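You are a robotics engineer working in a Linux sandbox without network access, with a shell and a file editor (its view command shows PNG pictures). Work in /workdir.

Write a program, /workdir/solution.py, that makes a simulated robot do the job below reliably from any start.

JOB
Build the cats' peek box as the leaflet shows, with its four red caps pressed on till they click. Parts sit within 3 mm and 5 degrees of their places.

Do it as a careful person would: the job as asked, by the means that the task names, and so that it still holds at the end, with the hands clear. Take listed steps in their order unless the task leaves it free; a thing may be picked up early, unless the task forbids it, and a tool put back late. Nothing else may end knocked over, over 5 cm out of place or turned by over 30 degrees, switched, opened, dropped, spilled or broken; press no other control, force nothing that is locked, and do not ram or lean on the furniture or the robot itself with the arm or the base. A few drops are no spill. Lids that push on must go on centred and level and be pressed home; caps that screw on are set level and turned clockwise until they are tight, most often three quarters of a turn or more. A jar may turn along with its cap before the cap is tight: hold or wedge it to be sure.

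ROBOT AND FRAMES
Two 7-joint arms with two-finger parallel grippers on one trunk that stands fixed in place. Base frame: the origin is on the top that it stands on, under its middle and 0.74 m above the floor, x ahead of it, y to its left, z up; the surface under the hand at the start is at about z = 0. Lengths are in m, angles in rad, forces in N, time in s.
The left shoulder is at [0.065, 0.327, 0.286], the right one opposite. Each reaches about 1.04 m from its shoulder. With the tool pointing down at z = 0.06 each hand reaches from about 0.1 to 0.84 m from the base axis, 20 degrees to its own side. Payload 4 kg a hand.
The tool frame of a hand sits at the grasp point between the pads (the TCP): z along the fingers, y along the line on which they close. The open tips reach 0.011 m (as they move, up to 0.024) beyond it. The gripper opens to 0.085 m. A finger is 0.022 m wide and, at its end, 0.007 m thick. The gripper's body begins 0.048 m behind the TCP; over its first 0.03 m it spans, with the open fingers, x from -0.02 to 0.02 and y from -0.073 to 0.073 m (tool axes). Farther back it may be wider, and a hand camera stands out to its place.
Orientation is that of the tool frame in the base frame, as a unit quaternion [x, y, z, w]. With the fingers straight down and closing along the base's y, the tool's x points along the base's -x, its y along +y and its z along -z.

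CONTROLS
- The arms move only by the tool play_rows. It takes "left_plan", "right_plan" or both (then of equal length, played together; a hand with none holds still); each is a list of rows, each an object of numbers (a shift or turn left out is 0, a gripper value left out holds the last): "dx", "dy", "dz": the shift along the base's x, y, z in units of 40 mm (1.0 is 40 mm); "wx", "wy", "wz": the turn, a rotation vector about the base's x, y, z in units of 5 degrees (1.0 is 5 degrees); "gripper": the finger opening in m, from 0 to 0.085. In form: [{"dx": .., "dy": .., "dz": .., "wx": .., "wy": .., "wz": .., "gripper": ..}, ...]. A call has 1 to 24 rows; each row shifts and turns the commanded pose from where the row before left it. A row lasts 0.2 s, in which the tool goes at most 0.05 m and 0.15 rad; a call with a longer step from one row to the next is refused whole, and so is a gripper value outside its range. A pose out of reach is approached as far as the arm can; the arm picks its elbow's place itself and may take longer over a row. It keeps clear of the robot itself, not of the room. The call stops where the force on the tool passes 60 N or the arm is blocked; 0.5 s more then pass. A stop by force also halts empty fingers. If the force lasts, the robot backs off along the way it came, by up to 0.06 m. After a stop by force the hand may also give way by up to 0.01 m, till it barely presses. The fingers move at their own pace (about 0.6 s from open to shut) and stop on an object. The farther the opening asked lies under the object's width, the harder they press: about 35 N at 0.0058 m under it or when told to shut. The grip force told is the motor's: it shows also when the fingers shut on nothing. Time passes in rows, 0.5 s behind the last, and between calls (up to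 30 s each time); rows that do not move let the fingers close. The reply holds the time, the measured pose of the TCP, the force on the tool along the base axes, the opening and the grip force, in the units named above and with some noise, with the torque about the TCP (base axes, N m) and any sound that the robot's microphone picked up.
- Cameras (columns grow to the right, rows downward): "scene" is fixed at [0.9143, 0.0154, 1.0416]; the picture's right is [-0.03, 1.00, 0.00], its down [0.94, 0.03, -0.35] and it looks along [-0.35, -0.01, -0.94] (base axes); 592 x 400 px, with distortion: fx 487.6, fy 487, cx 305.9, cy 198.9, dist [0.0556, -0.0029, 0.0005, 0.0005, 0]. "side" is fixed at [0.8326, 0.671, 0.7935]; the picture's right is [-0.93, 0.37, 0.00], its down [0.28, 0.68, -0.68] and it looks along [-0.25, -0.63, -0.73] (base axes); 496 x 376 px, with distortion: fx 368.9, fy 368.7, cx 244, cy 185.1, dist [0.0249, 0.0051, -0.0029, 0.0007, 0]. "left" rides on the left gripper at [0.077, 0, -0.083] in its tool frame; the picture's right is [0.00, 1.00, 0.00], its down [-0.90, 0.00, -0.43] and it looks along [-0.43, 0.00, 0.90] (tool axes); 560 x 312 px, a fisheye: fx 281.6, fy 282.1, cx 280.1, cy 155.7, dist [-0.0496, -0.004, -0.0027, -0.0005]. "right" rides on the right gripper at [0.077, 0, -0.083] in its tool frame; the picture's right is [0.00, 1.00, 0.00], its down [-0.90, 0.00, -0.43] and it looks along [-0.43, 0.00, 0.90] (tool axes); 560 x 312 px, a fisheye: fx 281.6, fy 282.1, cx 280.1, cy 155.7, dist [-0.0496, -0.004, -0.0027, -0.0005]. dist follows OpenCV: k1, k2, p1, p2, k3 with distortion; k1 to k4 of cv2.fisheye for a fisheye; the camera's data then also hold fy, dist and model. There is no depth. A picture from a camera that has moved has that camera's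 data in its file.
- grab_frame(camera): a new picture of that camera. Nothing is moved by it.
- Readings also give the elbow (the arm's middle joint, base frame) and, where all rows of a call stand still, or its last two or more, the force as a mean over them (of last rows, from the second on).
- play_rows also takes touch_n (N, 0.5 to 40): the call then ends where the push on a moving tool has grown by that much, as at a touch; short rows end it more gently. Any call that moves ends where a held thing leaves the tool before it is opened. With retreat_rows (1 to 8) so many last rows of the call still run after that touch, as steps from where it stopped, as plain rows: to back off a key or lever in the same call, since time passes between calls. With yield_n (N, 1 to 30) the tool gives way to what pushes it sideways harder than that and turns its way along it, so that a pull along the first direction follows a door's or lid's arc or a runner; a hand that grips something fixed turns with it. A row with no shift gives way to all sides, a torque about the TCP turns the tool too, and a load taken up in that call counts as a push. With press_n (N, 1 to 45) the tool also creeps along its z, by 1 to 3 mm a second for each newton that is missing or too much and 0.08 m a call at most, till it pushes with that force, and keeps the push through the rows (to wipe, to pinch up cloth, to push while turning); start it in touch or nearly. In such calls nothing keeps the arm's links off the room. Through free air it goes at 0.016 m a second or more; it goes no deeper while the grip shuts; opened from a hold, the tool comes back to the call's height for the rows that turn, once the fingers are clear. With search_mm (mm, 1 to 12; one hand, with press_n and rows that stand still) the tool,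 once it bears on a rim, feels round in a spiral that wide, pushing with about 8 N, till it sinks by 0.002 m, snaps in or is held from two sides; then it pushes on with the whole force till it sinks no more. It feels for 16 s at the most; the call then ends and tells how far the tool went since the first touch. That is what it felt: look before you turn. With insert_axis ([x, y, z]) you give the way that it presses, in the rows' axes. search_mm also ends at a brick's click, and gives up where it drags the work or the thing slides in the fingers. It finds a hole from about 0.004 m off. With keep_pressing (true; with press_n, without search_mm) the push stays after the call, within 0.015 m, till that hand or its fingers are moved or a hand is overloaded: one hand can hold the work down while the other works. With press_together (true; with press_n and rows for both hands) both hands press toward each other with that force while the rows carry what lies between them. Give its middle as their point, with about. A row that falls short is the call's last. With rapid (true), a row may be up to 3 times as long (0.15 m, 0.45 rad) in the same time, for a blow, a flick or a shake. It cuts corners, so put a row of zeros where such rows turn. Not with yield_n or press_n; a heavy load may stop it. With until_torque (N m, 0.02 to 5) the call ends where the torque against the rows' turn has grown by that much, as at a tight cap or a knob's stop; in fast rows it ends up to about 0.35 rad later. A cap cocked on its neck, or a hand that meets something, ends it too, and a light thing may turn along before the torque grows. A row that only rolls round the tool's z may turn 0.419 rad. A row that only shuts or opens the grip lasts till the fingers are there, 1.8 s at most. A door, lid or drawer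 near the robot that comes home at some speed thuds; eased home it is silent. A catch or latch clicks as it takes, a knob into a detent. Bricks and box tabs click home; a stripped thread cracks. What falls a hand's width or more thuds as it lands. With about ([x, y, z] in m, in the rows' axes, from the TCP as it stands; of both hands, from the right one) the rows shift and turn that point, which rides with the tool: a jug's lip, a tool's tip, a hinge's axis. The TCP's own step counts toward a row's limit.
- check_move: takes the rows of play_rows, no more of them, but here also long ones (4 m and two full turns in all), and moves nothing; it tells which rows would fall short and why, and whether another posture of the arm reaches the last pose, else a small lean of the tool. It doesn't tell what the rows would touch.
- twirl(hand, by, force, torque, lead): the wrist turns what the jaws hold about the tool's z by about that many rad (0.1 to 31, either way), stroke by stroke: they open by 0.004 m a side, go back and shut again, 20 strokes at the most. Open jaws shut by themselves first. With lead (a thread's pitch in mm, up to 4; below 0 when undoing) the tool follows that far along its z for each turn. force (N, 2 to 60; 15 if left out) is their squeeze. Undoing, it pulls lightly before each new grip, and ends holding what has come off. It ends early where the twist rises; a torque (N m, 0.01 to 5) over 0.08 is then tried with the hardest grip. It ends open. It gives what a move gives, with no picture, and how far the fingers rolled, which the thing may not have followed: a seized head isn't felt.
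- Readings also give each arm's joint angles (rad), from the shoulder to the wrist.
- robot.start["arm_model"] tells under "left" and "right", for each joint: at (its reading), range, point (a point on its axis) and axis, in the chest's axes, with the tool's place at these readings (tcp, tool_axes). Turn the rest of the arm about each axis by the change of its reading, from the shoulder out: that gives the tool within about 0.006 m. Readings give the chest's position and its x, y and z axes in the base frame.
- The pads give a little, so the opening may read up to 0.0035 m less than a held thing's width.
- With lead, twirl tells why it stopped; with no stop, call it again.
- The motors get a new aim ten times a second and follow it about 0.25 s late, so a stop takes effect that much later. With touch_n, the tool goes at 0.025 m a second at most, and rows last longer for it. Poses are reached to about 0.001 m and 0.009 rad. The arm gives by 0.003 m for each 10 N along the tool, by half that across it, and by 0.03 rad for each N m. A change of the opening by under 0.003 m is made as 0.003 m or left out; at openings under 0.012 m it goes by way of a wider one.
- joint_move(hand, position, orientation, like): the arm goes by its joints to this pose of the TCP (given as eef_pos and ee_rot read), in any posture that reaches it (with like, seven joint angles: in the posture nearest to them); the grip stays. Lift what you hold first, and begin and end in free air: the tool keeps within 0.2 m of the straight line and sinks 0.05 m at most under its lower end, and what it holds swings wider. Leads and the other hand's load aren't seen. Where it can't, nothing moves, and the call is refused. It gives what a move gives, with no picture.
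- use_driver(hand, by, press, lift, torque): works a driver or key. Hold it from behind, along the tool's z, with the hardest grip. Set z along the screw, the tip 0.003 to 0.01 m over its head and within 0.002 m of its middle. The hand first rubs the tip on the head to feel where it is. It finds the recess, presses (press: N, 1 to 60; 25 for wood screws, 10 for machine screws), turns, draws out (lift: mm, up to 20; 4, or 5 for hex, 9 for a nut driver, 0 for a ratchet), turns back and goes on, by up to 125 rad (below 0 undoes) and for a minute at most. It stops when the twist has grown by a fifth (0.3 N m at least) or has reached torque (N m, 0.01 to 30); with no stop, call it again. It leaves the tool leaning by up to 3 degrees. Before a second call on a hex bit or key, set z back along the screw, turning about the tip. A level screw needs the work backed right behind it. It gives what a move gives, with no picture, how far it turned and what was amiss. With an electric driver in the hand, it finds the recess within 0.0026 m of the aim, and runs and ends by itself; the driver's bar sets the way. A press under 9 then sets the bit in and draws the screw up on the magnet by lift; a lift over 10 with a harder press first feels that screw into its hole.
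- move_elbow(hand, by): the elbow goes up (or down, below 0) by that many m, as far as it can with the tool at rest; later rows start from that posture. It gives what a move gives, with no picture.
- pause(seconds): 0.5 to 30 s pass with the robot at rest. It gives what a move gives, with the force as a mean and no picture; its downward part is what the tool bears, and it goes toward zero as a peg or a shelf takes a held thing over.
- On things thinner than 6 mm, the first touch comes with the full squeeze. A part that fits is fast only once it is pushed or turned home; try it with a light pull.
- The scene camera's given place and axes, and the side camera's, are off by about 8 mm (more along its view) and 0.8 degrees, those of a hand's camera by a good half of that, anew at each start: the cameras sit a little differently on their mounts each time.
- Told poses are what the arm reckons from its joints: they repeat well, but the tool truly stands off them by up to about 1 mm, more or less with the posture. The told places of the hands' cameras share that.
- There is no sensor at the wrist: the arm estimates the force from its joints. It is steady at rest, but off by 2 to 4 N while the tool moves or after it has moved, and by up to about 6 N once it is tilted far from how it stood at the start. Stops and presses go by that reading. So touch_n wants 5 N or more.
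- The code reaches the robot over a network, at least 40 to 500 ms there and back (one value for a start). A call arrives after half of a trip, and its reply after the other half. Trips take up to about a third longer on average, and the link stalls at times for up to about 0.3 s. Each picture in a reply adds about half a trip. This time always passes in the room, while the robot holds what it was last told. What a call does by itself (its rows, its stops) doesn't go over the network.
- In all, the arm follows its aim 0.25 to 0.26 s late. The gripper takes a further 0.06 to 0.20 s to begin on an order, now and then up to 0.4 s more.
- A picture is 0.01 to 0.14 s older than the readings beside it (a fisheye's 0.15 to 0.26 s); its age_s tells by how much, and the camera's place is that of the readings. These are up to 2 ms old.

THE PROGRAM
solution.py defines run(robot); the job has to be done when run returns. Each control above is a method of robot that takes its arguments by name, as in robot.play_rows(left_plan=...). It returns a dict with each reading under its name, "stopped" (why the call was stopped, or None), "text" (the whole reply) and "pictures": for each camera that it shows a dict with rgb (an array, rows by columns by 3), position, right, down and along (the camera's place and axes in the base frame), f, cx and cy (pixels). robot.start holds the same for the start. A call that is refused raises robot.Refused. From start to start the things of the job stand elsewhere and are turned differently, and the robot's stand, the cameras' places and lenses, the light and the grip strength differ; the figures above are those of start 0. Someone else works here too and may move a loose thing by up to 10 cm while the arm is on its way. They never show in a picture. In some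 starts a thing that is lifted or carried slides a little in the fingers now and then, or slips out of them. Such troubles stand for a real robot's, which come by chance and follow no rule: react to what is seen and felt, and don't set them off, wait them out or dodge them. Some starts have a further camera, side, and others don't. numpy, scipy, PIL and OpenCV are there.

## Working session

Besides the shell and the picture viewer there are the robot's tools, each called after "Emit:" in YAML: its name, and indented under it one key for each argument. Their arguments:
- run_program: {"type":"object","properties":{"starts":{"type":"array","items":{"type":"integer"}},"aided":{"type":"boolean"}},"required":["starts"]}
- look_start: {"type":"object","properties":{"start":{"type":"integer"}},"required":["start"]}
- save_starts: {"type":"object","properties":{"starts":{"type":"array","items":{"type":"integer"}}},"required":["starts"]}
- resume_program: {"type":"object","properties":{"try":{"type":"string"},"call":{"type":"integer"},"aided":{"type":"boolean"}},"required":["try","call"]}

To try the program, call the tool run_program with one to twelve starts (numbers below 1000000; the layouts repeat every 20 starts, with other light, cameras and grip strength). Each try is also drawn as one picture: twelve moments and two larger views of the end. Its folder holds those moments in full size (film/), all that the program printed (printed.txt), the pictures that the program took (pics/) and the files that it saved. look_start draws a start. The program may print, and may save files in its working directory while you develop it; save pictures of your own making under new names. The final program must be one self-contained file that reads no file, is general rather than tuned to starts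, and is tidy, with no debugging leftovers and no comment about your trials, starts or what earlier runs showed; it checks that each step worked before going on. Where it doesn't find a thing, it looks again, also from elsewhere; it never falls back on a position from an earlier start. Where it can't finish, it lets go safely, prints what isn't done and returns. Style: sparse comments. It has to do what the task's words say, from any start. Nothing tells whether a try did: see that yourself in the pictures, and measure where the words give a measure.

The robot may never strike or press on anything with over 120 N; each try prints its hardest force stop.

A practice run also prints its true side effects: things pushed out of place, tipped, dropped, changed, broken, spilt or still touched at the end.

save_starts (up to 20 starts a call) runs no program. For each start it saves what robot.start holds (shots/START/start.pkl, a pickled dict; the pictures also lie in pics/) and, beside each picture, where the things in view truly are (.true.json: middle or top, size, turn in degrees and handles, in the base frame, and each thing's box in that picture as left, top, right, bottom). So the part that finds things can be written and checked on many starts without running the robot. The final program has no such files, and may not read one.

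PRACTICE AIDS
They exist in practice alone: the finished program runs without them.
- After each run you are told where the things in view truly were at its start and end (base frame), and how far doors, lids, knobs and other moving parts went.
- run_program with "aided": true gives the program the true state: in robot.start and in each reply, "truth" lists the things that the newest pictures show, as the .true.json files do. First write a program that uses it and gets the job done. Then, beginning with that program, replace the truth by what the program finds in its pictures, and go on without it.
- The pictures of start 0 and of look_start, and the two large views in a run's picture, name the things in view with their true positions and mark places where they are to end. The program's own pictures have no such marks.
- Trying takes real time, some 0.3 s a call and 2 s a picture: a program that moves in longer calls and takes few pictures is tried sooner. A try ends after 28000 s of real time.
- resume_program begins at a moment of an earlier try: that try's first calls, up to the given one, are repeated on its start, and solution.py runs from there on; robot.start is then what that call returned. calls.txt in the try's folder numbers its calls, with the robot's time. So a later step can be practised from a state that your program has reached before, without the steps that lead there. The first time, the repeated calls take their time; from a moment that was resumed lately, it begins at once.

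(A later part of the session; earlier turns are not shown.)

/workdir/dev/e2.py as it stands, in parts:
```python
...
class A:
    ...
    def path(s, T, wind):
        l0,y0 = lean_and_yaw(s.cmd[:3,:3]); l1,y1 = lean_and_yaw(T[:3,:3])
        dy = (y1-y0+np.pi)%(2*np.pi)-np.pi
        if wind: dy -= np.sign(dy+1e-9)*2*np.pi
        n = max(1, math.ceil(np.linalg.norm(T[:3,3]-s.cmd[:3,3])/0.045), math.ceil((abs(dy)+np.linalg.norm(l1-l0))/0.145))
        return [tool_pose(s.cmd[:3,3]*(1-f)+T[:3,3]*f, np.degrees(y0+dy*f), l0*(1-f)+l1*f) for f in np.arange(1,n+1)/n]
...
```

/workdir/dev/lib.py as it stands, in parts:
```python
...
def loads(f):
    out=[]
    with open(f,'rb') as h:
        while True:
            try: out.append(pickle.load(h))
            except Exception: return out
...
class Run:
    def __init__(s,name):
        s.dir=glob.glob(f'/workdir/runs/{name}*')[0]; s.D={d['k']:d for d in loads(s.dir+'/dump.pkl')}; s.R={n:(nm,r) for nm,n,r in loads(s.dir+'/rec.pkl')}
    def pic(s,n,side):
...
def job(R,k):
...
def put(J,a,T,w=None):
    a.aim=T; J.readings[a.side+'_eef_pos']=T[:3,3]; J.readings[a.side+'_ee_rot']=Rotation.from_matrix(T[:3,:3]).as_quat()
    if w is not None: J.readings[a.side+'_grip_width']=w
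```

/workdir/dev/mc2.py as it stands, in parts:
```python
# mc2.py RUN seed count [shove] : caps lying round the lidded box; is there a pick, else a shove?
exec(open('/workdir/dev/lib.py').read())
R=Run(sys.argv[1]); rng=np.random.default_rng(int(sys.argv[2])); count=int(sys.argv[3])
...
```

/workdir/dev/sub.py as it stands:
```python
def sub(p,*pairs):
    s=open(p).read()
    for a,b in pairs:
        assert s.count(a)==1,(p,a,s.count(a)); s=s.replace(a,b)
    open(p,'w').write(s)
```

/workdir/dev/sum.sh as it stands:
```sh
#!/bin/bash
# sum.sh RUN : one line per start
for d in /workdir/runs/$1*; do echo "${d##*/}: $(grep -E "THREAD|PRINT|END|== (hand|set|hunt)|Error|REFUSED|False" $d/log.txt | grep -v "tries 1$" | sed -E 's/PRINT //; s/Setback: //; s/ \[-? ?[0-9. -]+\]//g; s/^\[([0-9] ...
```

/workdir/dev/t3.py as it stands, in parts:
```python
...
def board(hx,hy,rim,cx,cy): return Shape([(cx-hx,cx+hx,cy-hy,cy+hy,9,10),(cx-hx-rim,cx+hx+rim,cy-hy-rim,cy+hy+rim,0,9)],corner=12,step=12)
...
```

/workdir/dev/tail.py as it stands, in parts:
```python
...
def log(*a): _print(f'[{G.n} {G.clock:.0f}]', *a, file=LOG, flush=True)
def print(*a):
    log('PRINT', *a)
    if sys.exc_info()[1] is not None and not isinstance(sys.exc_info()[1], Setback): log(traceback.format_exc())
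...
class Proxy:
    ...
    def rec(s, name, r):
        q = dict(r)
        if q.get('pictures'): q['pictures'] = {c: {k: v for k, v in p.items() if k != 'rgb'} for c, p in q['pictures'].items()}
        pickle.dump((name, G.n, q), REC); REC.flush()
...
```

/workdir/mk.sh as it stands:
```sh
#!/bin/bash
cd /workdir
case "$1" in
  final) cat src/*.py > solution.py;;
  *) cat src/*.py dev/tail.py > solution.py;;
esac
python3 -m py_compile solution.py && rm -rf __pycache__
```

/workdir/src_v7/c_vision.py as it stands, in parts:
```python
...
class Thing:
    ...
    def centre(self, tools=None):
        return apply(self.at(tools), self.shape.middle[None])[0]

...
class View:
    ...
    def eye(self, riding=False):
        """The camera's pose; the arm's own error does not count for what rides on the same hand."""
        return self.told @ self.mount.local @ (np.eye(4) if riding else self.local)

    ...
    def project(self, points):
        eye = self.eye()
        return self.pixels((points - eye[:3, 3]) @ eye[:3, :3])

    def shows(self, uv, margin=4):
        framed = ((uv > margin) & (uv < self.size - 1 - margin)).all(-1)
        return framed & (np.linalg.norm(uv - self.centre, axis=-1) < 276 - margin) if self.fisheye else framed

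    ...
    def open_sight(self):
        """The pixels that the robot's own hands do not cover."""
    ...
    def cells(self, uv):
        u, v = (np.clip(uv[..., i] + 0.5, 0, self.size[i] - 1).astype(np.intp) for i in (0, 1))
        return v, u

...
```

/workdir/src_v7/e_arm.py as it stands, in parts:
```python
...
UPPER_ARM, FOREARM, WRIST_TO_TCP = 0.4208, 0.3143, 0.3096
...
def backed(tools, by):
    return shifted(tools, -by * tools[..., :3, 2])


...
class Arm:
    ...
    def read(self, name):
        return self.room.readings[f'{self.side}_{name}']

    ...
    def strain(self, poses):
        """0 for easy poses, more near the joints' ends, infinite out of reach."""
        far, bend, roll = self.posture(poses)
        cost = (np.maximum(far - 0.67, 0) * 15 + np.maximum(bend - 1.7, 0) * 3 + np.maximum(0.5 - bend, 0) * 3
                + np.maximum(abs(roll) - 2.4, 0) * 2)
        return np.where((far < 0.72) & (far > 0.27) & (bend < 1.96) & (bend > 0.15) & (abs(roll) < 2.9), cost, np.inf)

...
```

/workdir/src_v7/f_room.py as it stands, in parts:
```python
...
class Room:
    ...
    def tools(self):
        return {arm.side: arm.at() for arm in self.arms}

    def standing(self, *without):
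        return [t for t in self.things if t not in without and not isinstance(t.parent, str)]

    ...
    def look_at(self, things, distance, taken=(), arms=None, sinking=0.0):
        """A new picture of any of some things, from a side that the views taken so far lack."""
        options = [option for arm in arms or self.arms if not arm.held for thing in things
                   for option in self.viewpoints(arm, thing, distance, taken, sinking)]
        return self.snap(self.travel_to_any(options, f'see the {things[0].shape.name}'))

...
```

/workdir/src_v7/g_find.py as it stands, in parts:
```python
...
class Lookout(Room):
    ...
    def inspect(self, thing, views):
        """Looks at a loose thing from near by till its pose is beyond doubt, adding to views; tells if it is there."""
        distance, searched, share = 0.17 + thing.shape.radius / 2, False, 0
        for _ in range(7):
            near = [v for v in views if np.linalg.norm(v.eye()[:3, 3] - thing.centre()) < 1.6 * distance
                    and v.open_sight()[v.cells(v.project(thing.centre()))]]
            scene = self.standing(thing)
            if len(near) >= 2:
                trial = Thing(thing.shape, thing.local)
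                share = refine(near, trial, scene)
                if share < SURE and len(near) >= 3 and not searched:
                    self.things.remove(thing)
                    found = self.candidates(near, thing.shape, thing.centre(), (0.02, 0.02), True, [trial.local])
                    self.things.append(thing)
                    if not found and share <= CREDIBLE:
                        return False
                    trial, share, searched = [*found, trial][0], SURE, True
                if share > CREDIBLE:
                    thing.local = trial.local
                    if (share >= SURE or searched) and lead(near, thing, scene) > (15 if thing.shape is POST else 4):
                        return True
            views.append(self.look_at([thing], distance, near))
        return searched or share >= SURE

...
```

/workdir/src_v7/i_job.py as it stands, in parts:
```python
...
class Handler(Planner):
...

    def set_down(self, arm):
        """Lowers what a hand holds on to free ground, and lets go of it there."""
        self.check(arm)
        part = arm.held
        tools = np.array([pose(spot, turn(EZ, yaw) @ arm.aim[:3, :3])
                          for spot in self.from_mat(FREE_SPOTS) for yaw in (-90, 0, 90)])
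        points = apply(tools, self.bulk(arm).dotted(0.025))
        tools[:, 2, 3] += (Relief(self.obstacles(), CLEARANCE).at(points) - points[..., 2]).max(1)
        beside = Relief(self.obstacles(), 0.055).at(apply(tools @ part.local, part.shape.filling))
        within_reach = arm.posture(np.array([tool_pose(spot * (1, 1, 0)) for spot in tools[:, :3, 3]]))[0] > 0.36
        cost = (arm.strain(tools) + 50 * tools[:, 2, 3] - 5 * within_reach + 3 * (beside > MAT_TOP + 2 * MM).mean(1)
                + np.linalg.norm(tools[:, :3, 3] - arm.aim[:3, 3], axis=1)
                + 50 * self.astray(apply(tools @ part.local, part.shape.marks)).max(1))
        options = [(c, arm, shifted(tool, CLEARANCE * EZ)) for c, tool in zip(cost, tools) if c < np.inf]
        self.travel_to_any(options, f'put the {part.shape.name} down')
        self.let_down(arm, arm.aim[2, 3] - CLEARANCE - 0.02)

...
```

View /workdir/v1.png

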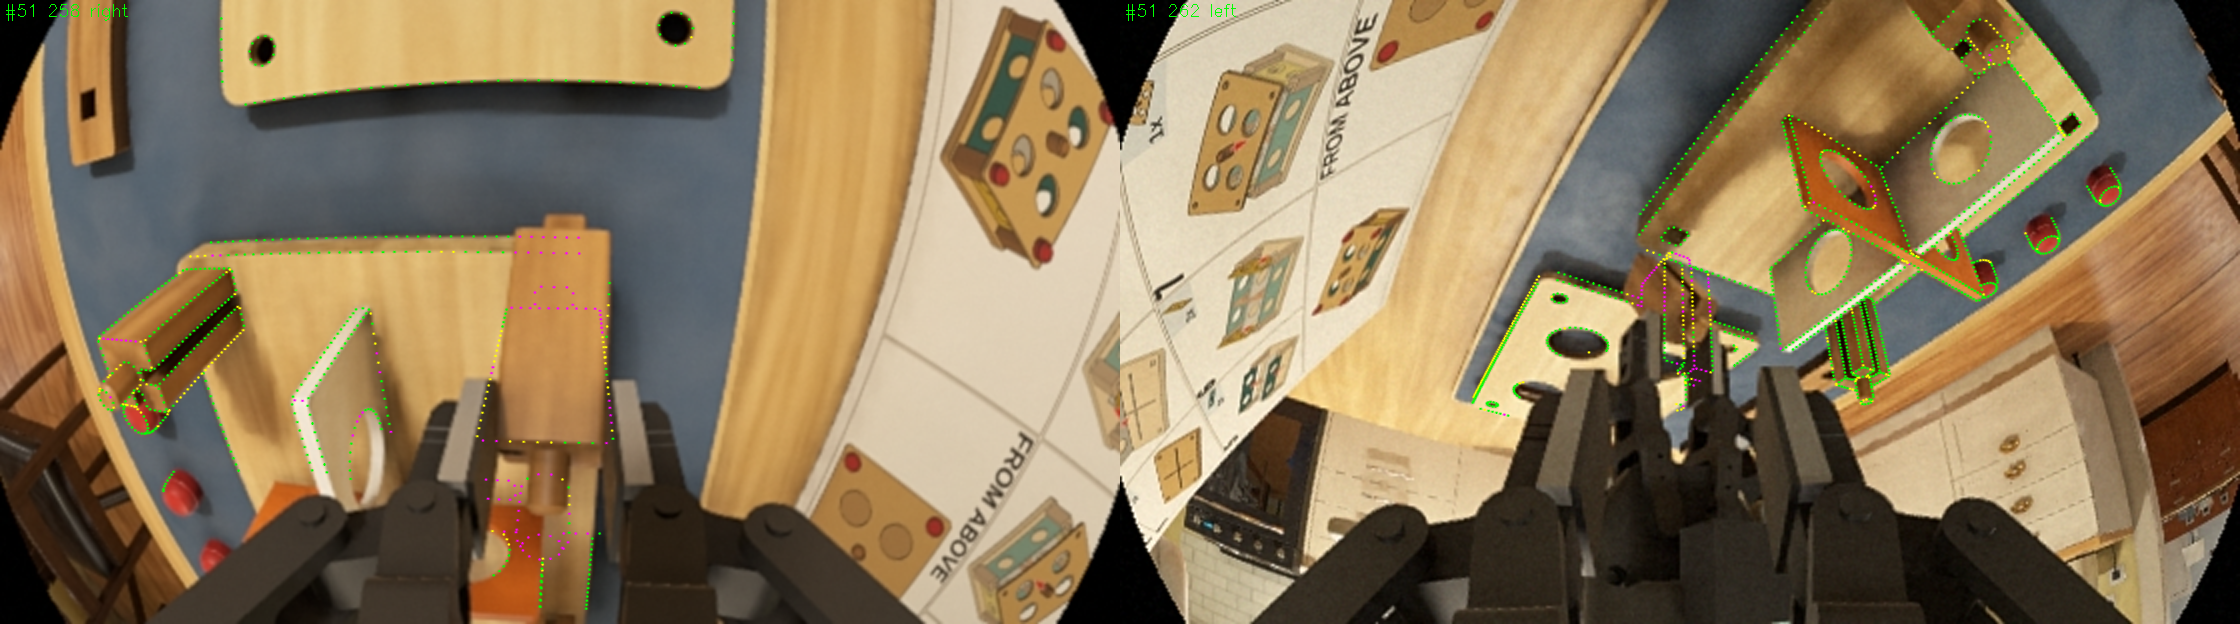

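View /workdir/v.png

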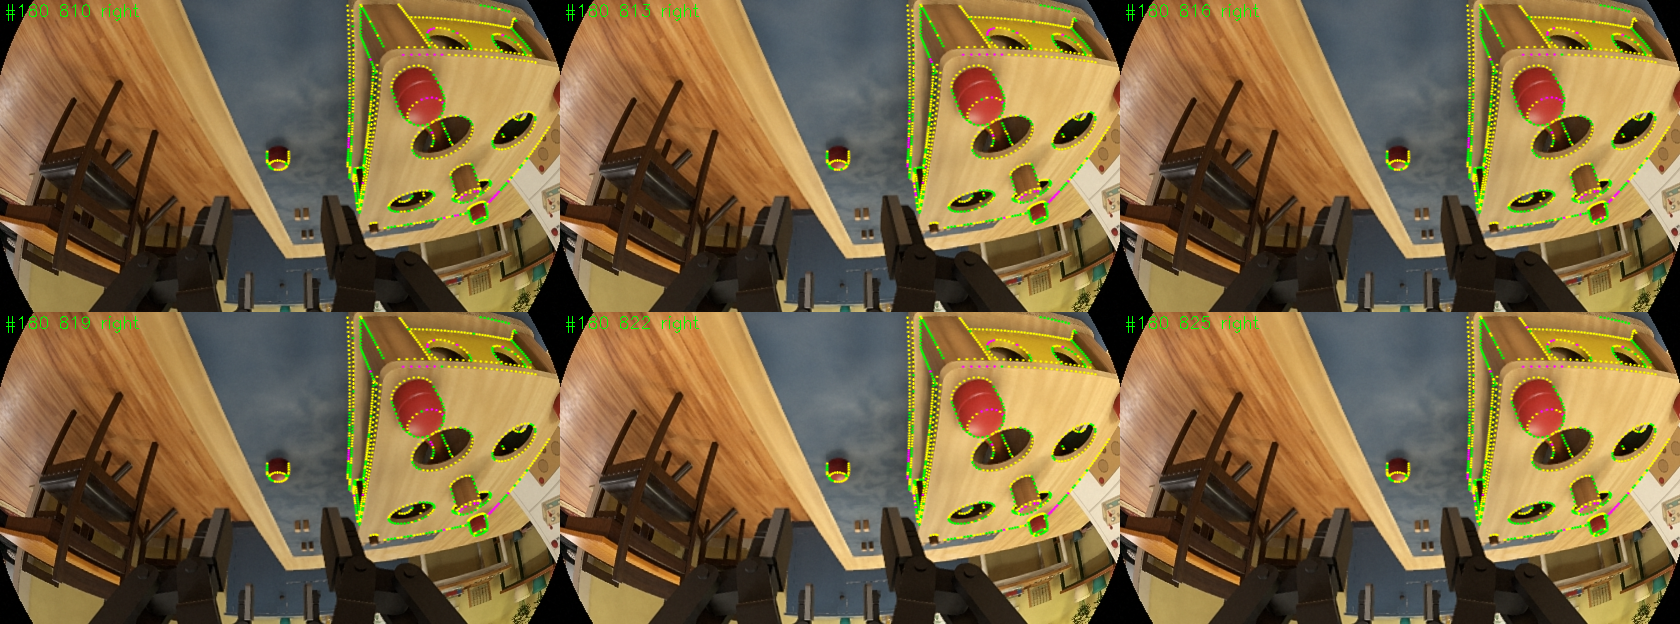

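```bash
cd /workdir && cat > /tmp/t.py <<'EOF'
exec(open('/workdir/dev/lib.py').read())
for name in sorted(glob.glob('/workdir/runs/03[1457]_*')):
    if 'set_down' not in open(name+'/log.txt').read(): continue
    R=Run(os.path.basename(name))
    for k,d in R.D.items():
        if d['tag']=='set_down':
            J,_=job(R,k); a=next(a for a in J.arms if a.held); p0=a.aim[:3,3]
            J.check=lambda *a: None; J.travel=lambda arm,T: put(J,arm,T); J.let_down=lambda *a: None; J.set_down(a)
            print(name[-12:],k,a.side,a.held.shape.name,'mat',J.board.local[:2,3],'from',p0,'to',a.aim[:3,3],'part',a.held.centre(J.tools()))
EOF
python3 /tmp/t.py; cat > /tmp/e.py <<'EOF'
exec(open('dev/sub.py').read())
sub('src/g_find.py',
("""        distance, searched, share = 0.17 + thing.shape.radius / 2, False, 0
        for _ in range(7):
            near = [v for v in views if np.linalg.norm(v.eye()[:3, 3] - thing.centre()) < 1.6 * distance
                    and v.open_sight()[v.cells(v.project(thing.centre()))]]
            scene = self.standing(thing)
""","""        distance, scene, searched, share = 0.17 + thing.shape.radius / 2, self.standing(thing), False, 0
        taken = [v for v in views if np.linalg.norm(v.eye()[:3, 3] - thing.centre()) < 1.6 * distance
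                 and v.shows(thing.centre())]
        for _ in range(7):
            near = [v for v in taken if v.shows(thing.centre())]
"""),
("""            views.append(self.look_at([thing], distance, near))
""","""            taken.append(self.look_at([thing], distance, taken))
            views.append(taken[-1])
"""))
sub('src/e_arm.py',
("""        cost = (np.maximum(far - 0.67, 0) * 15 + np.maximum(bend - 1.7, 0) * 3 + np.maximum(0.5 - bend, 0) * 3
                + np.maximum(abs(roll) - 2.4, 0) * 2)
""","""        from_other = np.linalg.norm(backed(poses, WRIST_TO_TCP)[..., :2, 3] - self.shoulder[:2] * (1, -1), axis=-1)
        cost = (np.maximum(far - 0.67, 0) * 15 + np.maximum(bend - 1.7, 0) * 3 + np.maximum(0.5 - bend, 0) * 3
                + np.maximum(abs(roll) - 2.4, 0) * 2 + np.maximum(0.27 - from_other, 0) * 15)
"""))
EOF
python3 /tmp/e.py; grep -n "def open_sight" -B3 -A14 src/c_vision.py
```

```text
031_start321 35 right post mat [0.53 0.08] from [ 0.43 -0.02  0.11] to [0.32 0.33 0.08] part [0.32 0.33 0.06]
105-            suits *= np.minimum(cv2.GaussianBlur(np.minimum(slope, 0.25), (0, 0), 5) / 0.09, 1)
106-        return suits
107-
108:    def open_sight(self):
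109-        """The pixels that the robot's own hands do not cover."""
110-        if 'open' not in self.maps:
111-            mask = self.shows(np.dstack(np.meshgrid(*map(np.arange, self.size))), 2).astype(np.uint8)
112-            for points in apply(self.robot_boxes.poses, LATTICE * self.robot_boxes.half[:, None]):
113-                points = points[(points - self.told[:3, 3]) @ self.told[:3, 2] > 0.01]
114-                if len(points) > 3:
115-                    cv2.fillConvexPoly(mask, cv2.convexHull(self.project(points).astype(np.int32)), 0)
116-            self.maps['open'] = mask > 0
117-        return self.maps['open']
118-
119-    def cells(self, uv):
120-        u, v = (np.clip(uv[..., i] + 0.5, 0, self.size[i] - 1).astype(np.intp) for i in (0, 1))
121-        return v, u
122-Traceback (most recent call last):
  File "/tmp/t.py", line 8, in <module>
    J.check=lambda *a: None; J.travel=lambda arm,T: put(J,arm,T); J.let_down=lambda *a: None; J.set_down(a)
                                                                                              ~~~~~~~~~~^^^
  File "/workdir/src/i_job.py", line 132, in set_down
    points = apply(tools, self.bulk(arm).dotted(0.025))
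                          ~~~~~~~~~^^^^^
  File "/workdir/src/f_room.py", line 70, in bulk
    hand = gripper(arm.width() if width is None else width)
                   ~~~~~~~~~^^
  File "/workdir/src/e_arm.py", line 98, in width
    return float(np.clip(self.read('grip_width'), 0, WIDE_OPEN))
                         ~~~~~~~~~^^^^^^^^^^^^^^
  File "/workdir/src/e_arm.py", line 92, in read
    return self.room.readings[f'{self.side}_{name}']
           ~~~~~~~~~~~~~~~~~~^^^^^^^^^^^^^^^^^^^^^^^
KeyError: 'left_grip_width'
```

```bash
cd /workdir && sed -i 's/v.shows(thing.centre())/v.sees(thing.centre())/' src/g_find.py && cat > /tmp/e.py <<'EOF'
exec(open('dev/sub.py').read())
sub('src/c_vision.py',
("""    def cells(self, uv):
""","""    def sees(self, point):
        return self.open_sight()[self.cells(self.project(point))]

    def cells(self, uv):
"""))
sub('dev/lib.py',("for nm,n,r in loads(s.dir+'/rec.pkl')}","for nm,n,r in loads(s.dir+'/rec.pkl') if 'refused' not in r}"))
EOF
python3 /tmp/e.py; python3 /tmp/t.py; grep -n "def inspect" -A26 src/g_find.py
```

```text
031_start321 35 right post mat [0.53 0.08] from [ 0.43 -0.02  0.11] to [0.32 0.33 0.08] part [0.32 0.33 0.06]
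034_start318 5 left cap mat [ 0.53 -0.02] from [ 0.39 -0.14  0.25] to [ 0.33 -0.37  0.05] part [ 0.32 -0.38  0.03]
035_start338 125 right short wall mat [ 0.53 -0.02] from [0.43 0.13 0.06] to [0.35 0.16 0.06] part [0.34 0.15 0.04]
035_start338 167 left short wall mat [ 0.53 -0.02] from [0.33 0.31 0.04] to [ 0.27 -0.29  0.04] part [ 0.27 -0.29  0.02]
035_start339 25 left short divider mat [0.53 0.08] from [0.53 0.08 0.17] to [ 0.3  -0.29  0.08] part [ 0.27 -0.29  0.05]
037_start348 52 right post mat [0.53 0.08] from [ 0.43 -0.02  0.11] to [0.32 0.33 0.08] part [0.32 0.33 0.06]
157:    def inspect(self, thing, views):
158-        """Looks at a loose thing from near by till its pose is beyond doubt, adding to views; tells if it is there."""
159-        distance, scene, searched, share = 0.17 + thing.shape.radius / 2, self.standing(thing), False, 0
160-        taken = [v for v in views if np.linalg.norm(v.eye()[:3, 3] - thing.centre()) < 1.6 * distance
161-                 and v.sees(thing.centre())]
162-        for _ in range(7):
163-            near = [v for v in taken if v.sees(thing.centre())]
164-            if len(near) >= 2:
165-                trial = Thing(thing.shape, thing.local)
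166-                share = refine(near, trial, scene)
167-                if share < SURE and len(near) >= 3 and not searched:
168-                    self.things.remove(thing)
169-                    found = self.candidates(near, thing.shape, thing.centre(), (0.02, 0.02), True, [trial.local])
170-                    self.things.append(thing)
171-                    if not found and share <= CREDIBLE:
172-                        return False
173-                    trial, share, searched = [*found, trial][0], SURE, True
174-                if share > CREDIBLE:
175-                    thing.local = trial.local
176-                    if (share >= SURE or searched) and lead(near, thing, scene) > (15 if thing.shape is POST else 4):
177-                        return True
178-            taken.append(self.look_at([thing], distance, taken))
179-            views.append(taken[-1])
180-        return searched or share >= SURE
181-
182-    def hunt(self, shape, near=None):
183-        """Searches till all the parts of a shape are accounted for: round a spot first, and then all over."""
```

```bash
cd /workdir && ./mk.sh && awk 'length>120' src/*.py | wc -l
```

```text
0
```

Emit:
run_program:
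  starts: [350,351,352,353,354,355,356,357,358,359]
  aided: true

```text
start 350: the program ran to its end; ended at 1852 s after 944 calls; force stops 0; side effects: none; picture: runs/038_start350/film.png
truly, at the start (base frame, m): corner post middle [0.585, -0.322, 0.052], turned -169.0 degrees; corner post middle [0.635, -0.239, 0.053], turned 90.0 degrees; corner post middle [0.602, -0.367, 0.042], turned -103.0 degrees; corner post middle [0.635, -0.107, 0.053], turned 180.0 degrees; long wall middle [0.455, 0.355, 0.038], turned 90.0 degrees; short wall middle [0.555, 0.355, 0.039], turned 90.0 degrees; long wall middle [0.405, 0.355, 0.038], turned 90.0 degrees; short wall middle [0.505, 0.355, 0.039], turned 90.0 degrees; long divider middle [0.655, 0.355, 0.04], turned 90.0 degrees; short divider middle [0.605, 0.355, 0.041], turned 90.0 degrees; peek box lid middle [0.465, -0.205, 0.033], turned 90.0 degrees; post cap middle [0.687, -0.12, 0.02], turned 57.0 degrees; post cap middle [0.482, 0.235, 0.02], turned -149.0 degrees; post cap middle [0.67, 0.076, 0.02], turned 137.0 degrees; post cap middle [0.648, 0.17, 0.02], turned 90.0 degrees; peek box leaflet middle [0.199, -0.046, 0.133], turned 81.0 degrees
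truly, at the end (base frame, m): corner post middle [0.433, 0.176, 0.057], turned -90.0 degrees; corner post middle [0.433, -0.018, 0.057], turned 0.0 degrees; corner post middle [0.567, 0.176, 0.057], turned 180.0 degrees; corner post middle [0.567, -0.018, 0.057], turned 90.0 degrees; long wall middle [0.567, 0.079, 0.054], turned -90.0 degrees; short wall middle [0.5, -0.018, 0.055], turned 0.0 degrees; long wall middle [0.433, 0.079, 0.054], turned -90.0 degrees; short wall middle [0.5, 0.176, 0.055], turned 0.0 degrees; long divider middle [0.5, 0.079, 0.052], turned 90.0 degrees; short divider middle [0.499, 0.079, 0.053], turned 180.0 degrees; peek box lid middle [0.5, 0.079, 0.099], turned 90.0 degrees; post cap middle [0.567, -0.018, 0.1], turned 110.0 degrees; post cap middle [0.433, -0.018, 0.1], turned 109.0 degrees; post cap middle [0.567, 0.176, 0.1], turned -12.0 degrees; post cap middle [0.433, 0.176, 0.1], turned 106.0 degrees; tea towel middle [0.75, -0.702, 0.142], its own corners [[0.917, -0.815, 0.14], [0.915, -0.811, 0.142], [0.908, -0.812, 0.143], [0.904, -0.812, 0.146]], 27% lying open

start 351: the program ran to its end; ended at 1441 s after 745 calls; force stops 0; side effects: none; picture: runs/038_start351/film.png
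truly, at the start (base frame, m): corner post middle [0.567, -0.52, 0.013], turned -166.0 degrees; corner post middle [0.671, -0.474, 0.042], turned 142.0 degrees; corner post middle [0.635, -0.273, 0.053], turned 0.0 degrees; corner post middle [0.635, -0.207, 0.053], turned -180.0 degrees; long wall middle [0.455, 0.255, 0.038], turned 90.0 degrees; short wall middle [0.555, 0.255, 0.039], turned 90.0 degrees; long wall middle [0.405, 0.255, 0.038], turned 90.0 degrees; short wall middle [0.505, 0.255, 0.039], turned 90.0 degrees; long divider middle [0.655, 0.255, 0.04], turned 90.0 degrees; short divider middle [0.605, 0.255, 0.041], turned 90.0 degrees; peek box lid middle [0.405, -0.341, 0.031], turned 3.0 degrees; post cap middle [0.648, -0.11, 0.02], turned 90.0 degrees; post cap middle [0.648, -0.05, 0.02], turned 90.0 degrees; post cap middle [0.648, 0.01, 0.02], turned 90.0 degrees; post cap middle [0.648, 0.07, 0.02], turned 90.0 degrees; peek box floor middle [0.5, -0.02, 0.018], turned 90.0 degrees
truly, at the end (base frame, m): corner post middle [0.567, 0.077, 0.057], turned -179.0 degrees; corner post middle [0.433, -0.117, 0.057], turned 0.0 degrees; corner post middle [0.433, 0.077, 0.057], turned -90.0 degrees; corner post middle [0.567, -0.117, 0.057], turned 90.0 degrees; long wall middle [0.433, -0.02, 0.054], turned 90.0 degrees; short wall middle [0.5, 0.077, 0.055], turned 0.0 degrees; long wall middle [0.567, -0.019, 0.054], turned -90.0 degrees; short wall middle [0.5, -0.117, 0.055], turned 0.0 degrees; long divider middle [0.5, -0.02, 0.052], turned -90.0 degrees; short divider middle [0.501, -0.02, 0.053], turned 180.0 degrees; peek box lid middle [0.5, -0.02, 0.099], turned -90.0 degrees; post cap middle [0.567, -0.117, 0.1], turned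 -65.0 degrees; post cap middle [0.433, 0.077, 0.1], turned -65.0 degrees; post cap middle [0.433, -0.117, 0.1], turned -12.0 degrees; post cap middle [0.567, 0.077, 0.1], turned 156.0 degrees

start 352: the program ran to its end; ended at 1630 s after 855 calls; force stops 0; side effects: none; picture: runs/038_start352/film.png
truly, at the start (base frame, m): corner post middle [0.582, -0.469, 0.042], turned -12.0 degrees; corner post middle [0.635, -0.339, 0.053], turned 90.0 degrees; corner post middle [0.635, -0.273, 0.053], turned 0.0 degrees; corner post middle [0.69, -0.226, 0.052], turned 179.0 degrees; long wall middle [0.455, 0.255, 0.038], turned 90.0 degrees; short wall middle [0.555, 0.255, 0.039], turned 90.0 degrees; long wall middle [0.405, 0.255, 0.038], turned 90.0 degrees; short wall middle [0.505, 0.255, 0.039], turned 90.0 degrees; long divider middle [0.655, 0.255, 0.04], turned 90.0 degrees; short divider middle [0.605, 0.255, 0.041], turned 90.0 degrees; peek box lid middle [0.465, -0.305, 0.033], turned 90.0 degrees; post cap middle [0.648, -0.11, 0.02], turned 90.0 degrees; post cap middle [0.512, 0.126, 0.02], turned 45.0 degrees; post cap middle [0.712, -0.021, 0.014], turned -72.0 degrees; post cap middle [0.648, 0.07, 0.02], turned 90.0 degrees; peek box leaflet middle [0.178, 0.044, 0.133], turned 86.0 degrees
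truly, at the end (base frame, m): corner post middle [0.434, -0.116, 0.057], turned 0.0 degrees; corner post middle [0.434, 0.078, 0.057], turned -90.0 degrees; corner post middle [0.568, 0.077, 0.057], turned 179.0 degrees; corner post middle [0.567, -0.117, 0.057], turned 90.0 degrees; long wall middle [0.434, -0.019, 0.054], turned -90.0 degrees; short wall middle [0.501, -0.116, 0.055], turned 0.0 degrees; long wall middle [0.568, -0.019, 0.054], turned 90.0 degrees; short wall middle [0.501, 0.078, 0.055], turned 180.0 degrees; long divider middle [0.5, -0.019, 0.052], turned 90.0 degrees; short divider middle [0.501, -0.019, 0.053], turned 180.0 degrees; peek box lid middle [0.5, -0.02, 0.099], turned 90.0 degrees; post cap middle [0.434, 0.078, 0.1], turned -145.0 degrees; post cap middle [0.568, 0.077, 0.1], turned 58.0 degrees; post cap middle [0.567, -0.117, 0.1], turned -83.0 degrees; post cap middle [0.434, -0.116, 0.1], turned -22.0 degrees

start 353: the program ran to its end; ended at 2176 s after 1059 calls; force stops 4, the hardest at 91 N; side effects: none; picture: runs/038_start353/film.png
truly, at the start (base frame, m): corner post middle [0.519, -0.409, 0.013], turned -5.0 degrees; corner post middle [0.635, -0.239, 0.053], turned 90.0 degrees; corner post middle [0.635, -0.173, 0.053], turned 0.0 degrees; corner post middle [0.709, 0.165, 0.042], turned -86.0 degrees; long wall middle [0.455, 0.355, 0.038], turned 90.0 degrees; short wall middle [0.555, 0.355, 0.039], turned 90.0 degrees; long wall middle [0.405, 0.355, 0.038], turned 90.0 degrees; short wall middle [0.505, 0.355, 0.039], turned 90.0 degrees; long divider middle [0.655, 0.355, 0.04], turned 90.0 degrees; short divider middle [0.605, 0.355, 0.041], turned 90.0 degrees;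 peek box lid middle [0.405, -0.275, 0.033], turned 90.0 degrees; post cap middle [0.577, -0.126, 0.02], turned -104.0 degrees; post cap middle [0.648, 0.05, 0.02], turned 90.0 degrees; post cap middle [0.696, 0.078, 0.02], turned -130.0 degrees; post cap middle [0.651, 0.09, 0.02], turned -177.0 degrees; peek box leaflet middle [0.239, 0.089, 0.133], turned 89.0 degrees
truly, at the end (base frame, m): corner post middle [0.52, -0.409, 0.013], turned -7.0 degrees; corner post middle [0.636, -0.239, 0.053], turned 90.0 degrees; corner post middle [0.636, -0.173, 0.053], turned 0.0 degrees; corner post middle [0.709, 0.165, 0.042], turned -86.0 degrees; long wall middle [0.455, 0.355, 0.038], turned 90.0 degrees; short wall middle [0.555, 0.355, 0.039], turned 90.0 degrees; long wall middle [0.405, 0.355, 0.038], turned 90.0 degrees; short wall middle [0.505, 0.355, 0.039], turned 90.0 degrees; long divider middle [0.509, 0.081, 0.051], turned 90.0 degrees; short divider middle [0.052, -0.197, 0.003], turned 142.0 degrees; peek box lid middle [0.44, -0.291, 0.033], turned 80.0 degrees; post cap middle [0.578, -0.126, 0.02], turned -104.0 degrees; post cap middle [0.648, 0.05, 0.02], turned 90.0 degrees; post cap middle [0.696, 0.078, 0.02], turned -130.0 degrees; post cap middle [0.651, 0.09, 0.02], turned -177.0 degrees; tea towel middle [0.75, -0.702, 0.142], its own corners [[0.917, -0.815, 0.14], [0.915, -0.811, 0.142], [0.908, -0.812, 0.143], [0.904, -0.812, 0.146]], 27% lying open

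start 354: the program ran to its end; ended at 1987 s after 991 calls; force stops 0; side effects: none; picture: runs/038_start354/film.png
truly, at the start (base frame, m): corner post middle [0.627, -0.511, 0.013], turned -143.0 degrees; corner post middle [0.671, -0.468, 0.042], turned 178.0 degrees; corner post middle [0.635, -0.273, 0.053], turned 0.0 degrees; corner post middle [0.635, -0.207, 0.053], turned -180.0 degrees; long wall middle [0.455, 0.255, 0.038], turned 90.0 degrees; short wall middle [0.555, 0.255, 0.039], turned 90.0 degrees; long wall middle [0.405, 0.255, 0.038], turned 90.0 degrees; short wall middle [0.505, 0.255, 0.039], turned 90.0 degrees; long divider middle [0.655, 0.255, 0.04], turned 90.0 degrees; short divider middle [0.605, 0.255, 0.041], turned 90.0 degrees; peek box lid middle [0.437, -0.347, 0.033], turned 92.0 degrees; post cap middle [0.648, -0.11, 0.02], turned 90.0 degrees; post cap middle [0.685, -0.221, 0.02], turned 176.0 degrees; post cap middle [0.648, 0.01, 0.02], turned 90.0 degrees; post cap middle [0.648, 0.07, 0.02], turned 90.0 degrees; peek box floor middle [0.5, -0.02, 0.018], turned 90.0 degrees
truly, at the end (base frame, m): corner post middle [0.568, 0.077, 0.057], turned -180.0 degrees; corner post middle [0.568, -0.117, 0.057], turned 90.0 degrees; corner post middle [0.433, -0.116, 0.057], turned 0.0 degrees; corner post middle [0.434, 0.078, 0.057], turned -90.0 degrees; long wall middle [0.434, -0.019, 0.054], turned 90.0 degrees; short wall middle [0.501, -0.116, 0.055], turned 0.0 degrees; long wall middle [0.568, -0.02, 0.054], turned -90.0 degrees; short wall middle [0.502, 0.078, 0.055], turned 180.0 degrees; long divider middle [0.501, -0.02, 0.052], turned -90.0 degrees; short divider middle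 [0.501, -0.02, 0.053], turned 0.0 degrees; peek box lid middle [0.501, -0.02, 0.099], turned -90.0 degrees; post cap middle [0.568, -0.117, 0.1], turned 172.0 degrees; post cap middle [0.434, 0.078, 0.1], turned -91.0 degrees; post cap middle [0.433, -0.116, 0.1], turned -113.0 degrees; post cap middle [0.568, 0.077, 0.1], turned 163.0 degrees

start 355: the program ran to its end; ended at 1492 s after 824 calls; force stops 0; side effects: none; picture: runs/038_start355/film.png
truly, at the start (base frame, m): corner post middle [0.625, -0.435, 0.052], turned 75.0 degrees; corner post middle [0.567, -0.523, 0.013], turned -161.0 degrees; corner post middle [0.585, -0.273, 0.053], turned 0.0 degrees; corner post middle [0.585, -0.207, 0.053], turned -180.0 degrees; long wall middle [0.405, 0.255, 0.038], turned 90.0 degrees; short wall middle [0.505, 0.255, 0.039], turned 90.0 degrees; long wall middle [0.355, 0.255, 0.038], turned 90.0 degrees; short wall middle [0.455, 0.255, 0.039], turned 90.0 degrees; long divider middle [0.605, 0.255, 0.04], turned 90.0 degrees; short divider middle [0.555, 0.255, 0.041], turned 90.0 degrees; peek box lid middle [0.415, -0.305, 0.033], turned 90.0 degrees; post cap middle [0.598, -0.11, 0.02], turned 90.0 degrees; post cap middle [0.598, -0.05, 0.02], turned 90.0 degrees; post cap middle [0.598, 0.01, 0.02], turned 90.0 degrees; post cap middle [0.598, 0.07, 0.02], turned 90.0 degrees; peek box floor middle [0.45, -0.02, 0.018], turned 90.0 degrees
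truly, at the end (base frame, m): corner post middle [0.518, 0.077, 0.057], turned -180.0 degrees; corner post middle [0.384, 0.077, 0.057], turned -90.0 degrees; corner post middle [0.384, -0.117, 0.057], turned 0.0 degrees; corner post middle [0.518, -0.117, 0.057], turned 89.0 degrees; long wall middle [0.384, -0.02, 0.054], turned 90.0 degrees; short wall middle [0.451, 0.077, 0.055], turned -180.0 degrees; long wall middle [0.518, -0.02, 0.054], turned 90.0 degrees; short wall middle [0.452, -0.117, 0.055], turned 0.0 degrees; long divider middle [0.451, -0.02, 0.052], turned 90.0 degrees; short divider middle [0.451, -0.02, 0.053], turned 0.0 degrees; peek box lid middle [0.451, -0.02, 0.099], turned 90.0 degrees; post cap middle [0.518, -0.117, 0.1], turned 107.0 degrees; post cap middle [0.518, 0.077, 0.1], turned 9.0 degrees; post cap middle [0.384, -0.117, 0.1], turned -101.0 degrees; post cap middle [0.384, 0.077, 0.1], turned 74.0 degrees; tea towel middle [0.7, -0.801, 0.142], its own corners [[0.867, -0.915, 0.14], [0.865, -0.911, 0.142], [0.859, -0.912, 0.143], [0.854, -0.912, 0.146]], 27% lying open

start 356: the program ran to its end; ended at 2333 s after 1153 calls; force stops 0; side effects: none; picture: runs/038_start356/film.png
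truly, at the start (base frame, m): corner post middle [0.553, -0.274, 0.042], turned -101.0 degrees; corner post middle [0.599, -0.315, 0.013], turned 152.0 degrees; corner post middle [0.635, -0.073, 0.053], turned 0.0 degrees; corner post middle [0.595, -0.024, 0.052], turned -168.0 degrees; long wall middle [0.455, 0.455, 0.038], turned 90.0 degrees; short wall middle [0.555, 0.455, 0.039], turned 90.0 degrees; long wall middle [0.405, 0.455, 0.038], turned 90.0 degrees; short wall middle [0.505, 0.455, 0.039], turned 90.0 degrees; long divider middle [0.655, 0.455, 0.04], turned 90.0 degrees; short divider middle [0.605, 0.455, 0.041], turned 90.0 degrees; peek box lid middle [0.465, -0.105, 0.033], turned 90.0 degrees; post cap middle [0.511, 0.347, 0.02], turned -29.0 degrees; post cap middle [0.648, 0.15, 0.02], turned 90.0 degrees; post cap middle [0.648, 0.21, 0.02], turned 90.0 degrees; post cap middle [0.648, 0.27, 0.02], turned 90.0 degrees; peek box floor middle [0.5, 0.18, 0.018], turned 90.0 degrees
truly, at the end (base frame, m): corner post middle [0.565, 0.088, 0.057], turned 90.0 degrees; corner post middle [0.43, 0.089, 0.057], turned 0.0 degrees; corner post middle [0.566, 0.282, 0.057], turned 180.0 degrees; corner post middle [0.432, 0.283, 0.057], turned -90.0 degrees; long wall middle [0.565, 0.186, 0.054], turned -90.0 degrees; short wall middle [0.499, 0.282, 0.055], turned 0.0 degrees; long wall middle [0.431, 0.186, 0.054], turned 90.0 degrees; short wall middle [0.498, 0.089, 0.055], turned 0.0 degrees; long divider middle [0.498, 0.186, 0.052], turned -90.0 degrees; short divider middle [0.498, 0.186, 0.053], turned 179.0 degrees; peek box lid middle [0.498, 0.186, 0.099], turned -90.0 degrees; post cap middle [0.43, 0.089, 0.1], turned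 -32.0 degrees; post cap middle [0.566, 0.282, 0.1], turned 178.0 degrees; post cap middle [0.565, 0.088, 0.1], turned -50.0 degrees; post cap middle [0.432, 0.283, 0.1], turned 86.0 degrees; tea towel middle [0.75, -0.602, 0.142], its own corners [[0.917, -0.715, 0.14], [0.915, -0.711, 0.142], [0.908, -0.712, 0.143], [0.904, -0.712, 0.146]], 27% lying open

start 357: the program ran to its end; ended at 1458 s after 793 calls; force stops 0; side effects: none; picture: runs/038_start357/film.png
truly, at the start (base frame, m): corner post middle [0.59, -0.329, 0.052], turned 67.0 degrees; corner post middle [0.677, -0.322, 0.052], turned -16.0 degrees; corner post middle [0.635, -0.173, 0.053], turned 0.0 degrees; corner post middle [0.635, -0.107, 0.053], turned 180.0 degrees; long wall middle [0.455, 0.355, 0.038], turned 90.0 degrees; short wall middle [0.555, 0.355, 0.039], turned 90.0 degrees; long wall middle [0.405, 0.355, 0.038], turned 90.0 degrees; short wall middle [0.505, 0.355, 0.039], turned 90.0 degrees; long divider middle [0.655, 0.355, 0.04], turned 90.0 degrees; short divider middle [0.605, 0.355, 0.041], turned 90.0 degrees; peek box lid middle [0.465, -0.205, 0.033], turned 90.0 degrees; post cap middle [0.691, 0.068, 0.02], turned -91.0 degrees; post cap middle [0.648, 0.05, 0.02], turned 90.0 degrees; post cap middle [0.648, 0.11, 0.02], turned 90.0 degrees; post cap middle [0.519, 0.253, 0.02], turned 121.0 degrees; peek box floor middle [0.5, 0.08, 0.018], turned 90.0 degrees
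truly, at the end (base frame, m): corner post middle [0.435, 0.178, 0.057], turned -90.0 degrees; corner post middle [0.568, 0.178, 0.057], turned 180.0 degrees; corner post middle [0.434, -0.016, 0.057], turned 1.0 degrees; corner post middle [0.568, -0.017, 0.057], turned 90.0 degrees; long wall middle [0.434, 0.081, 0.054], turned -90.0 degrees; short wall middle [0.502, -0.016, 0.055], turned 180.0 degrees; long wall middle [0.568, 0.081, 0.054], turned -90.0 degrees; short wall middle [0.501, 0.178, 0.055], turned 180.0 degrees; long divider middle [0.502, 0.081, 0.052], turned 90.0 degrees; short divider middle [0.502, 0.081, 0.053], turned 180.0 degrees; peek box lid middle [0.501, 0.081, 0.099], turned -90.0 degrees; post cap middle [0.434, -0.016, 0.1], turned 169.0 degrees; post cap middle [0.568, -0.017, 0.1], turned 89.0 degrees; post cap middle [0.568, 0.178, 0.1], turned 99.0 degrees; post cap middle [0.435, 0.178, 0.1], turned -34.0 degrees; tea towel middle [0.75, -0.702, 0.142], its own corners [[0.917, -0.815, 0.14], [0.915, -0.811, 0.142], [0.908, -0.812, 0.143], [0.904, -0.812, 0.146]], 27% lying open

start 358: the program ran to its end; ended at 1319 s after 750 calls; force stops 0; side effects: none; picture: runs/038_start358/film.png
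truly, at the start (base frame, m): corner post middle [0.672, -0.447, 0.052], turned -52.0 degrees; corner post middle [0.635, -0.339, 0.053], turned 90.0 degrees; corner post middle [0.578, -0.524, 0.013], turned 161.0 degrees; corner post middle [0.692, -0.221, 0.052], turned 130.0 degrees; long wall middle [0.455, 0.255, 0.038], turned 90.0 degrees; short wall middle [0.555, 0.255, 0.039], turned 90.0 degrees; long wall middle [0.405, 0.255, 0.038], turned 90.0 degrees; short wall middle [0.505, 0.255, 0.039], turned 90.0 degrees; long divider middle [0.655, 0.255, 0.04], turned 90.0 degrees; short divider middle [0.605, 0.255, 0.041], turned 90.0 degrees; peek box lid middle [0.465, -0.305, 0.033], turned 90.0 degrees; post cap middle [0.697, -0.02, 0.02], turned -89.0 degrees; post cap middle [0.591, -0.227, 0.02], turned 149.0 degrees; post cap middle [0.648, -0.025, 0.02], turned -177.0 degrees; post cap middle [0.648, 0.07, 0.02], turned 90.0 degrees; peek box leaflet middle [0.204, 0.036, 0.133], turned 96.0 degrees
truly, at the end (base frame, m): corner post middle [0.434, -0.117, 0.057], turned 0.0 degrees; corner post middle [0.568, -0.117, 0.057], turned 90.0 degrees; corner post middle [0.568, 0.077, 0.057], turned -180.0 degrees; corner post middle [0.433, 0.077, 0.057], turned -90.0 degrees; long wall middle [0.434, -0.02, 0.054], turned 90.0 degrees; short wall middle [0.501, -0.117, 0.055], turned -180.0 degrees; long wall middle [0.568, -0.02, 0.054], turned -90.0 degrees; short wall middle [0.501, 0.077, 0.055], turned 180.0 degrees; long divider middle [0.501, -0.02, 0.052], turned -90.0 degrees; short divider middle [0.5, -0.02, 0.053], turned -180.0 degrees; peek box lid middle [0.5, -0.02, 0.099], turned 90.0 degrees; post cap middle [0.434,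 -0.117, 0.1], turned 128.0 degrees; post cap middle [0.568, -0.117, 0.1], turned 60.0 degrees; post cap middle [0.433, 0.077, 0.1], turned 8.0 degrees; post cap middle [0.568, 0.077, 0.1], turned -112.0 degrees

start 359: the program ran to its end; ended at 1395 s after 816 calls; force stops 0; side effects: none; picture: runs/038_start359/film.png
truly, at the start (base frame, m): corner post middle [0.58, -0.372, 0.042], turned -130.0 degrees; corner post middle [0.635, -0.239, 0.053], turned 90.0 degrees; corner post middle [0.635, -0.173, 0.053], turned 0.0 degrees; corner post middle [0.598, -0.121, 0.052], turned 135.0 degrees; long wall middle [0.455, 0.355, 0.038], turned 90.0 degrees; short wall middle [0.555, 0.355, 0.039], turned 90.0 degrees; long wall middle [0.405, 0.355, 0.038], turned 90.0 degrees; short wall middle [0.505, 0.355, 0.039], turned 90.0 degrees; long divider middle [0.655, 0.355, 0.04], turned 90.0 degrees; short divider middle [0.605, 0.355, 0.041], turned 90.0 degrees; peek box lid middle [0.465, -0.205, 0.033], turned 90.0 degrees; post cap middle [0.648, -0.01, 0.02], turned 90.0 degrees; post cap middle [0.648, 0.05, 0.02], turned 90.0 degrees; post cap middle [0.5, 0.254, 0.02], turned -96.0 degrees; post cap middle [0.648, 0.17, 0.02], turned 90.0 degrees; peek box floor middle [0.5, 0.08, 0.018], turned 90.0 degrees
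truly, at the end (base frame, m): corner post middle [0.568, -0.017, 0.057], turned 90.0 degrees; corner post middle [0.433, 0.177, 0.057], turned -90.0 degrees; corner post middle [0.434, -0.017, 0.057], turned 0.0 degrees; corner post middle [0.568, 0.178, 0.057], turned -180.0 degrees; long wall middle [0.568, 0.08, 0.054], turned 90.0 degrees; short wall middle [0.501, 0.177, 0.055], turned -180.0 degrees; long wall middle [0.434, 0.08, 0.054], turned 90.0 degrees; short wall middle [0.501, -0.017, 0.055], turned 0.0 degrees; long divider middle [0.501, 0.08, 0.052], turned 90.0 degrees; short divider middle [0.501, 0.08, 0.053], turned -180.0 degrees; peek box lid middle [0.5, 0.08, 0.099], turned -90.0 degrees; post cap middle [0.568, -0.017, 0.1], turned 33.0 degrees; post cap middle [0.434, -0.017, 0.1], turned 95.0 degrees; post cap middle [0.433, 0.177, 0.1], turned -99.0 degrees; post cap middle [0.568, 0.178, 0.1], turned 116.0 degrees; tea towel middle [0.75, -0.701, 0.142], its own corners [[0.917, -0.815, 0.14], [0.915, -0.811, 0.142], [0.909, -0.812, 0.143], [0.904, -0.812, 0.146]], 27% lying open
```

```bash
cd /workdir; dev/sum.sh 038 30
```

```text
038_start350: 78 == hunt cap #11|176 the short divider is not to be made out in the hand|176 == set_down  #28|197 sits long divider False misfit 4.0 lead 4 true[-8.5 -0.4 -0.4] yaw|213 stopped in row 8 (right hand): the arm was blocked (upper arm on s|284 inspect short divider False +3 0.12 5 z[-0.    0.71  0.71] yaw90 t|284 lost a short divider|298 == hunt short divider #48|334 == hand_over  #56|944 The peek box is built.|944 END cpu 325 MB 334|
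038_start351: 285 == hand_over  #57|428 THREAD long wall 58 tries 2|745 The peek box is built.|745 END cpu 271 MB 337|
038_start352: 114 sits long divider False misfit 4.6 lead -3 true[ 6.9 -0.1 -0.4] ya|353 THREAD post 12 tries 3|416 THREAD long wall 58 tries 2|757 lost a cap|771 == hunt cap #178|806 == hand_over  #185|855 The peek box is built.|855 END cpu 357 MB 355|
038_start353: 133 a part of the box looks out of place|153 sits long divider False misfit 4.2 lead 3 true[-7.  -0.4 -0.8] yaw|153 the box has come apart|153 == set_down  #25|239 lost a short divider|252 == hunt short divider #41|260 REFUSED joint_move it found no way there; nothing moved|265 REFUSED joint_move it found no way there; nothing moved|267 REFUSED joint_move it found no way there; nothing moved|280 there is no way to get at the short divider|311 lost a short divider|325 == hunt short divider #54|334 REFUSED joint_move it found no way there; nothing moved|336 REFUSED joint_move it found no way there; nothing moved|338 REFUSED joint_move it found no way there; nothing moved|340 REFUSED joint_move it found no way there; nothing moved|342 REFUSED joint_move it found no way there; nothing moved|349 REFUSED joint_move it found no way there; nothing moved|369 lost a short divider|383 == hunt short divider #62|389 REFUSED joint_move it found no way there; nothing moved|407 REFUSED joint_move it found no way there; nothing moved|409 REFUSED joint_move it found no way there; nothing moved|422 lost a short divider|438 == hunt short divider #70|449 REFUSED joint_move it found no way there; nothing moved|480 lost a short divider|497 == hunt short divider #78|536 REFUSED joint_move it found no way there; nothing moved|536 a move was refused: it found no way there; nothing moved|
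038_start354: 77 == hunt cap #11|176 a part of the box looks out of place|197 sits long divider False misfit 2.6 lead 2 true[-7.2 -0.6 -0.6] yaw|197 the box has come apart|197 == set_down  #30|260 sits long divider False misfit 5.1 lead -4 true[-6.7  0.6 -0.7] ya|470 == hand_over  #87|792 inspect cap False +3 0.08 -14 z[ 0. -0.  1.] yaw110 true[-17.1 -56|792 lost a cap|808 == hunt cap #170|938 THREAD cap 9 tries 2|991 The peek box is built.|991 END cpu 353 MB 338|
038_start355: 158 THREAD short divider 4 tries 2|282 == hand_over  #58|427 THREAD long wall 58 tries 2|485 THREAD short wall 58 tries 2|567 lost a lid|580 == hunt lid #143|646 the cap is not where it was|824 The peek box is built.|824 END cpu 303 MB 332|
038_start356: 217 THREAD post 12 tries 3|295 == hand_over  #61|392 a part of the box looks out of place|407 sits post False misfit 2.6 lead -22 true[-134.7    0.6    0.2] yaw|407 sits post False misfit 3.1 lead 0 true[-33.8 -58.1 -34. ] yaw-68.0|417 inspect post False +3 0.2 -3 z[0. 0. 1.] yaw-0 true[-33.8 -58.1 -3|431 inspect post False +3 0.2 2 z[0. 0. 1.] yaw180 true[-134.7    0.6 |431 == hunt post #94|553 the long wall has to be laid down and taken anew|553 == set_down  #106|600 == hand_over  #116|650 == hand_over  #126|926 lost a lid|942 == hunt lid #207|1153 The peek box is built.|1153 END cpu 415 MB 331|
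038_start357: 115 sits long divider False misfit 4.5 lead 0 true[-7.4 -0.5 -0.3] yaw|287 THREAD post 12 tries 2|465 THREAD long wall 58 tries 2|793 The peek box is built.|793 END cpu 305 MB 331|
038_start358: 288 == hand_over  #61|750 The peek box is built.|750 END cpu 303 MB 338|
038_start359: 206 THREAD post 12 tries 2|245 THREAD post 12 tries 2|475 lost a short wall|490 == hunt short wall #113|592 lost a lid|605 == hunt lid #153|816 The peek box is built.|816 END cpu 285 MB 339|
```

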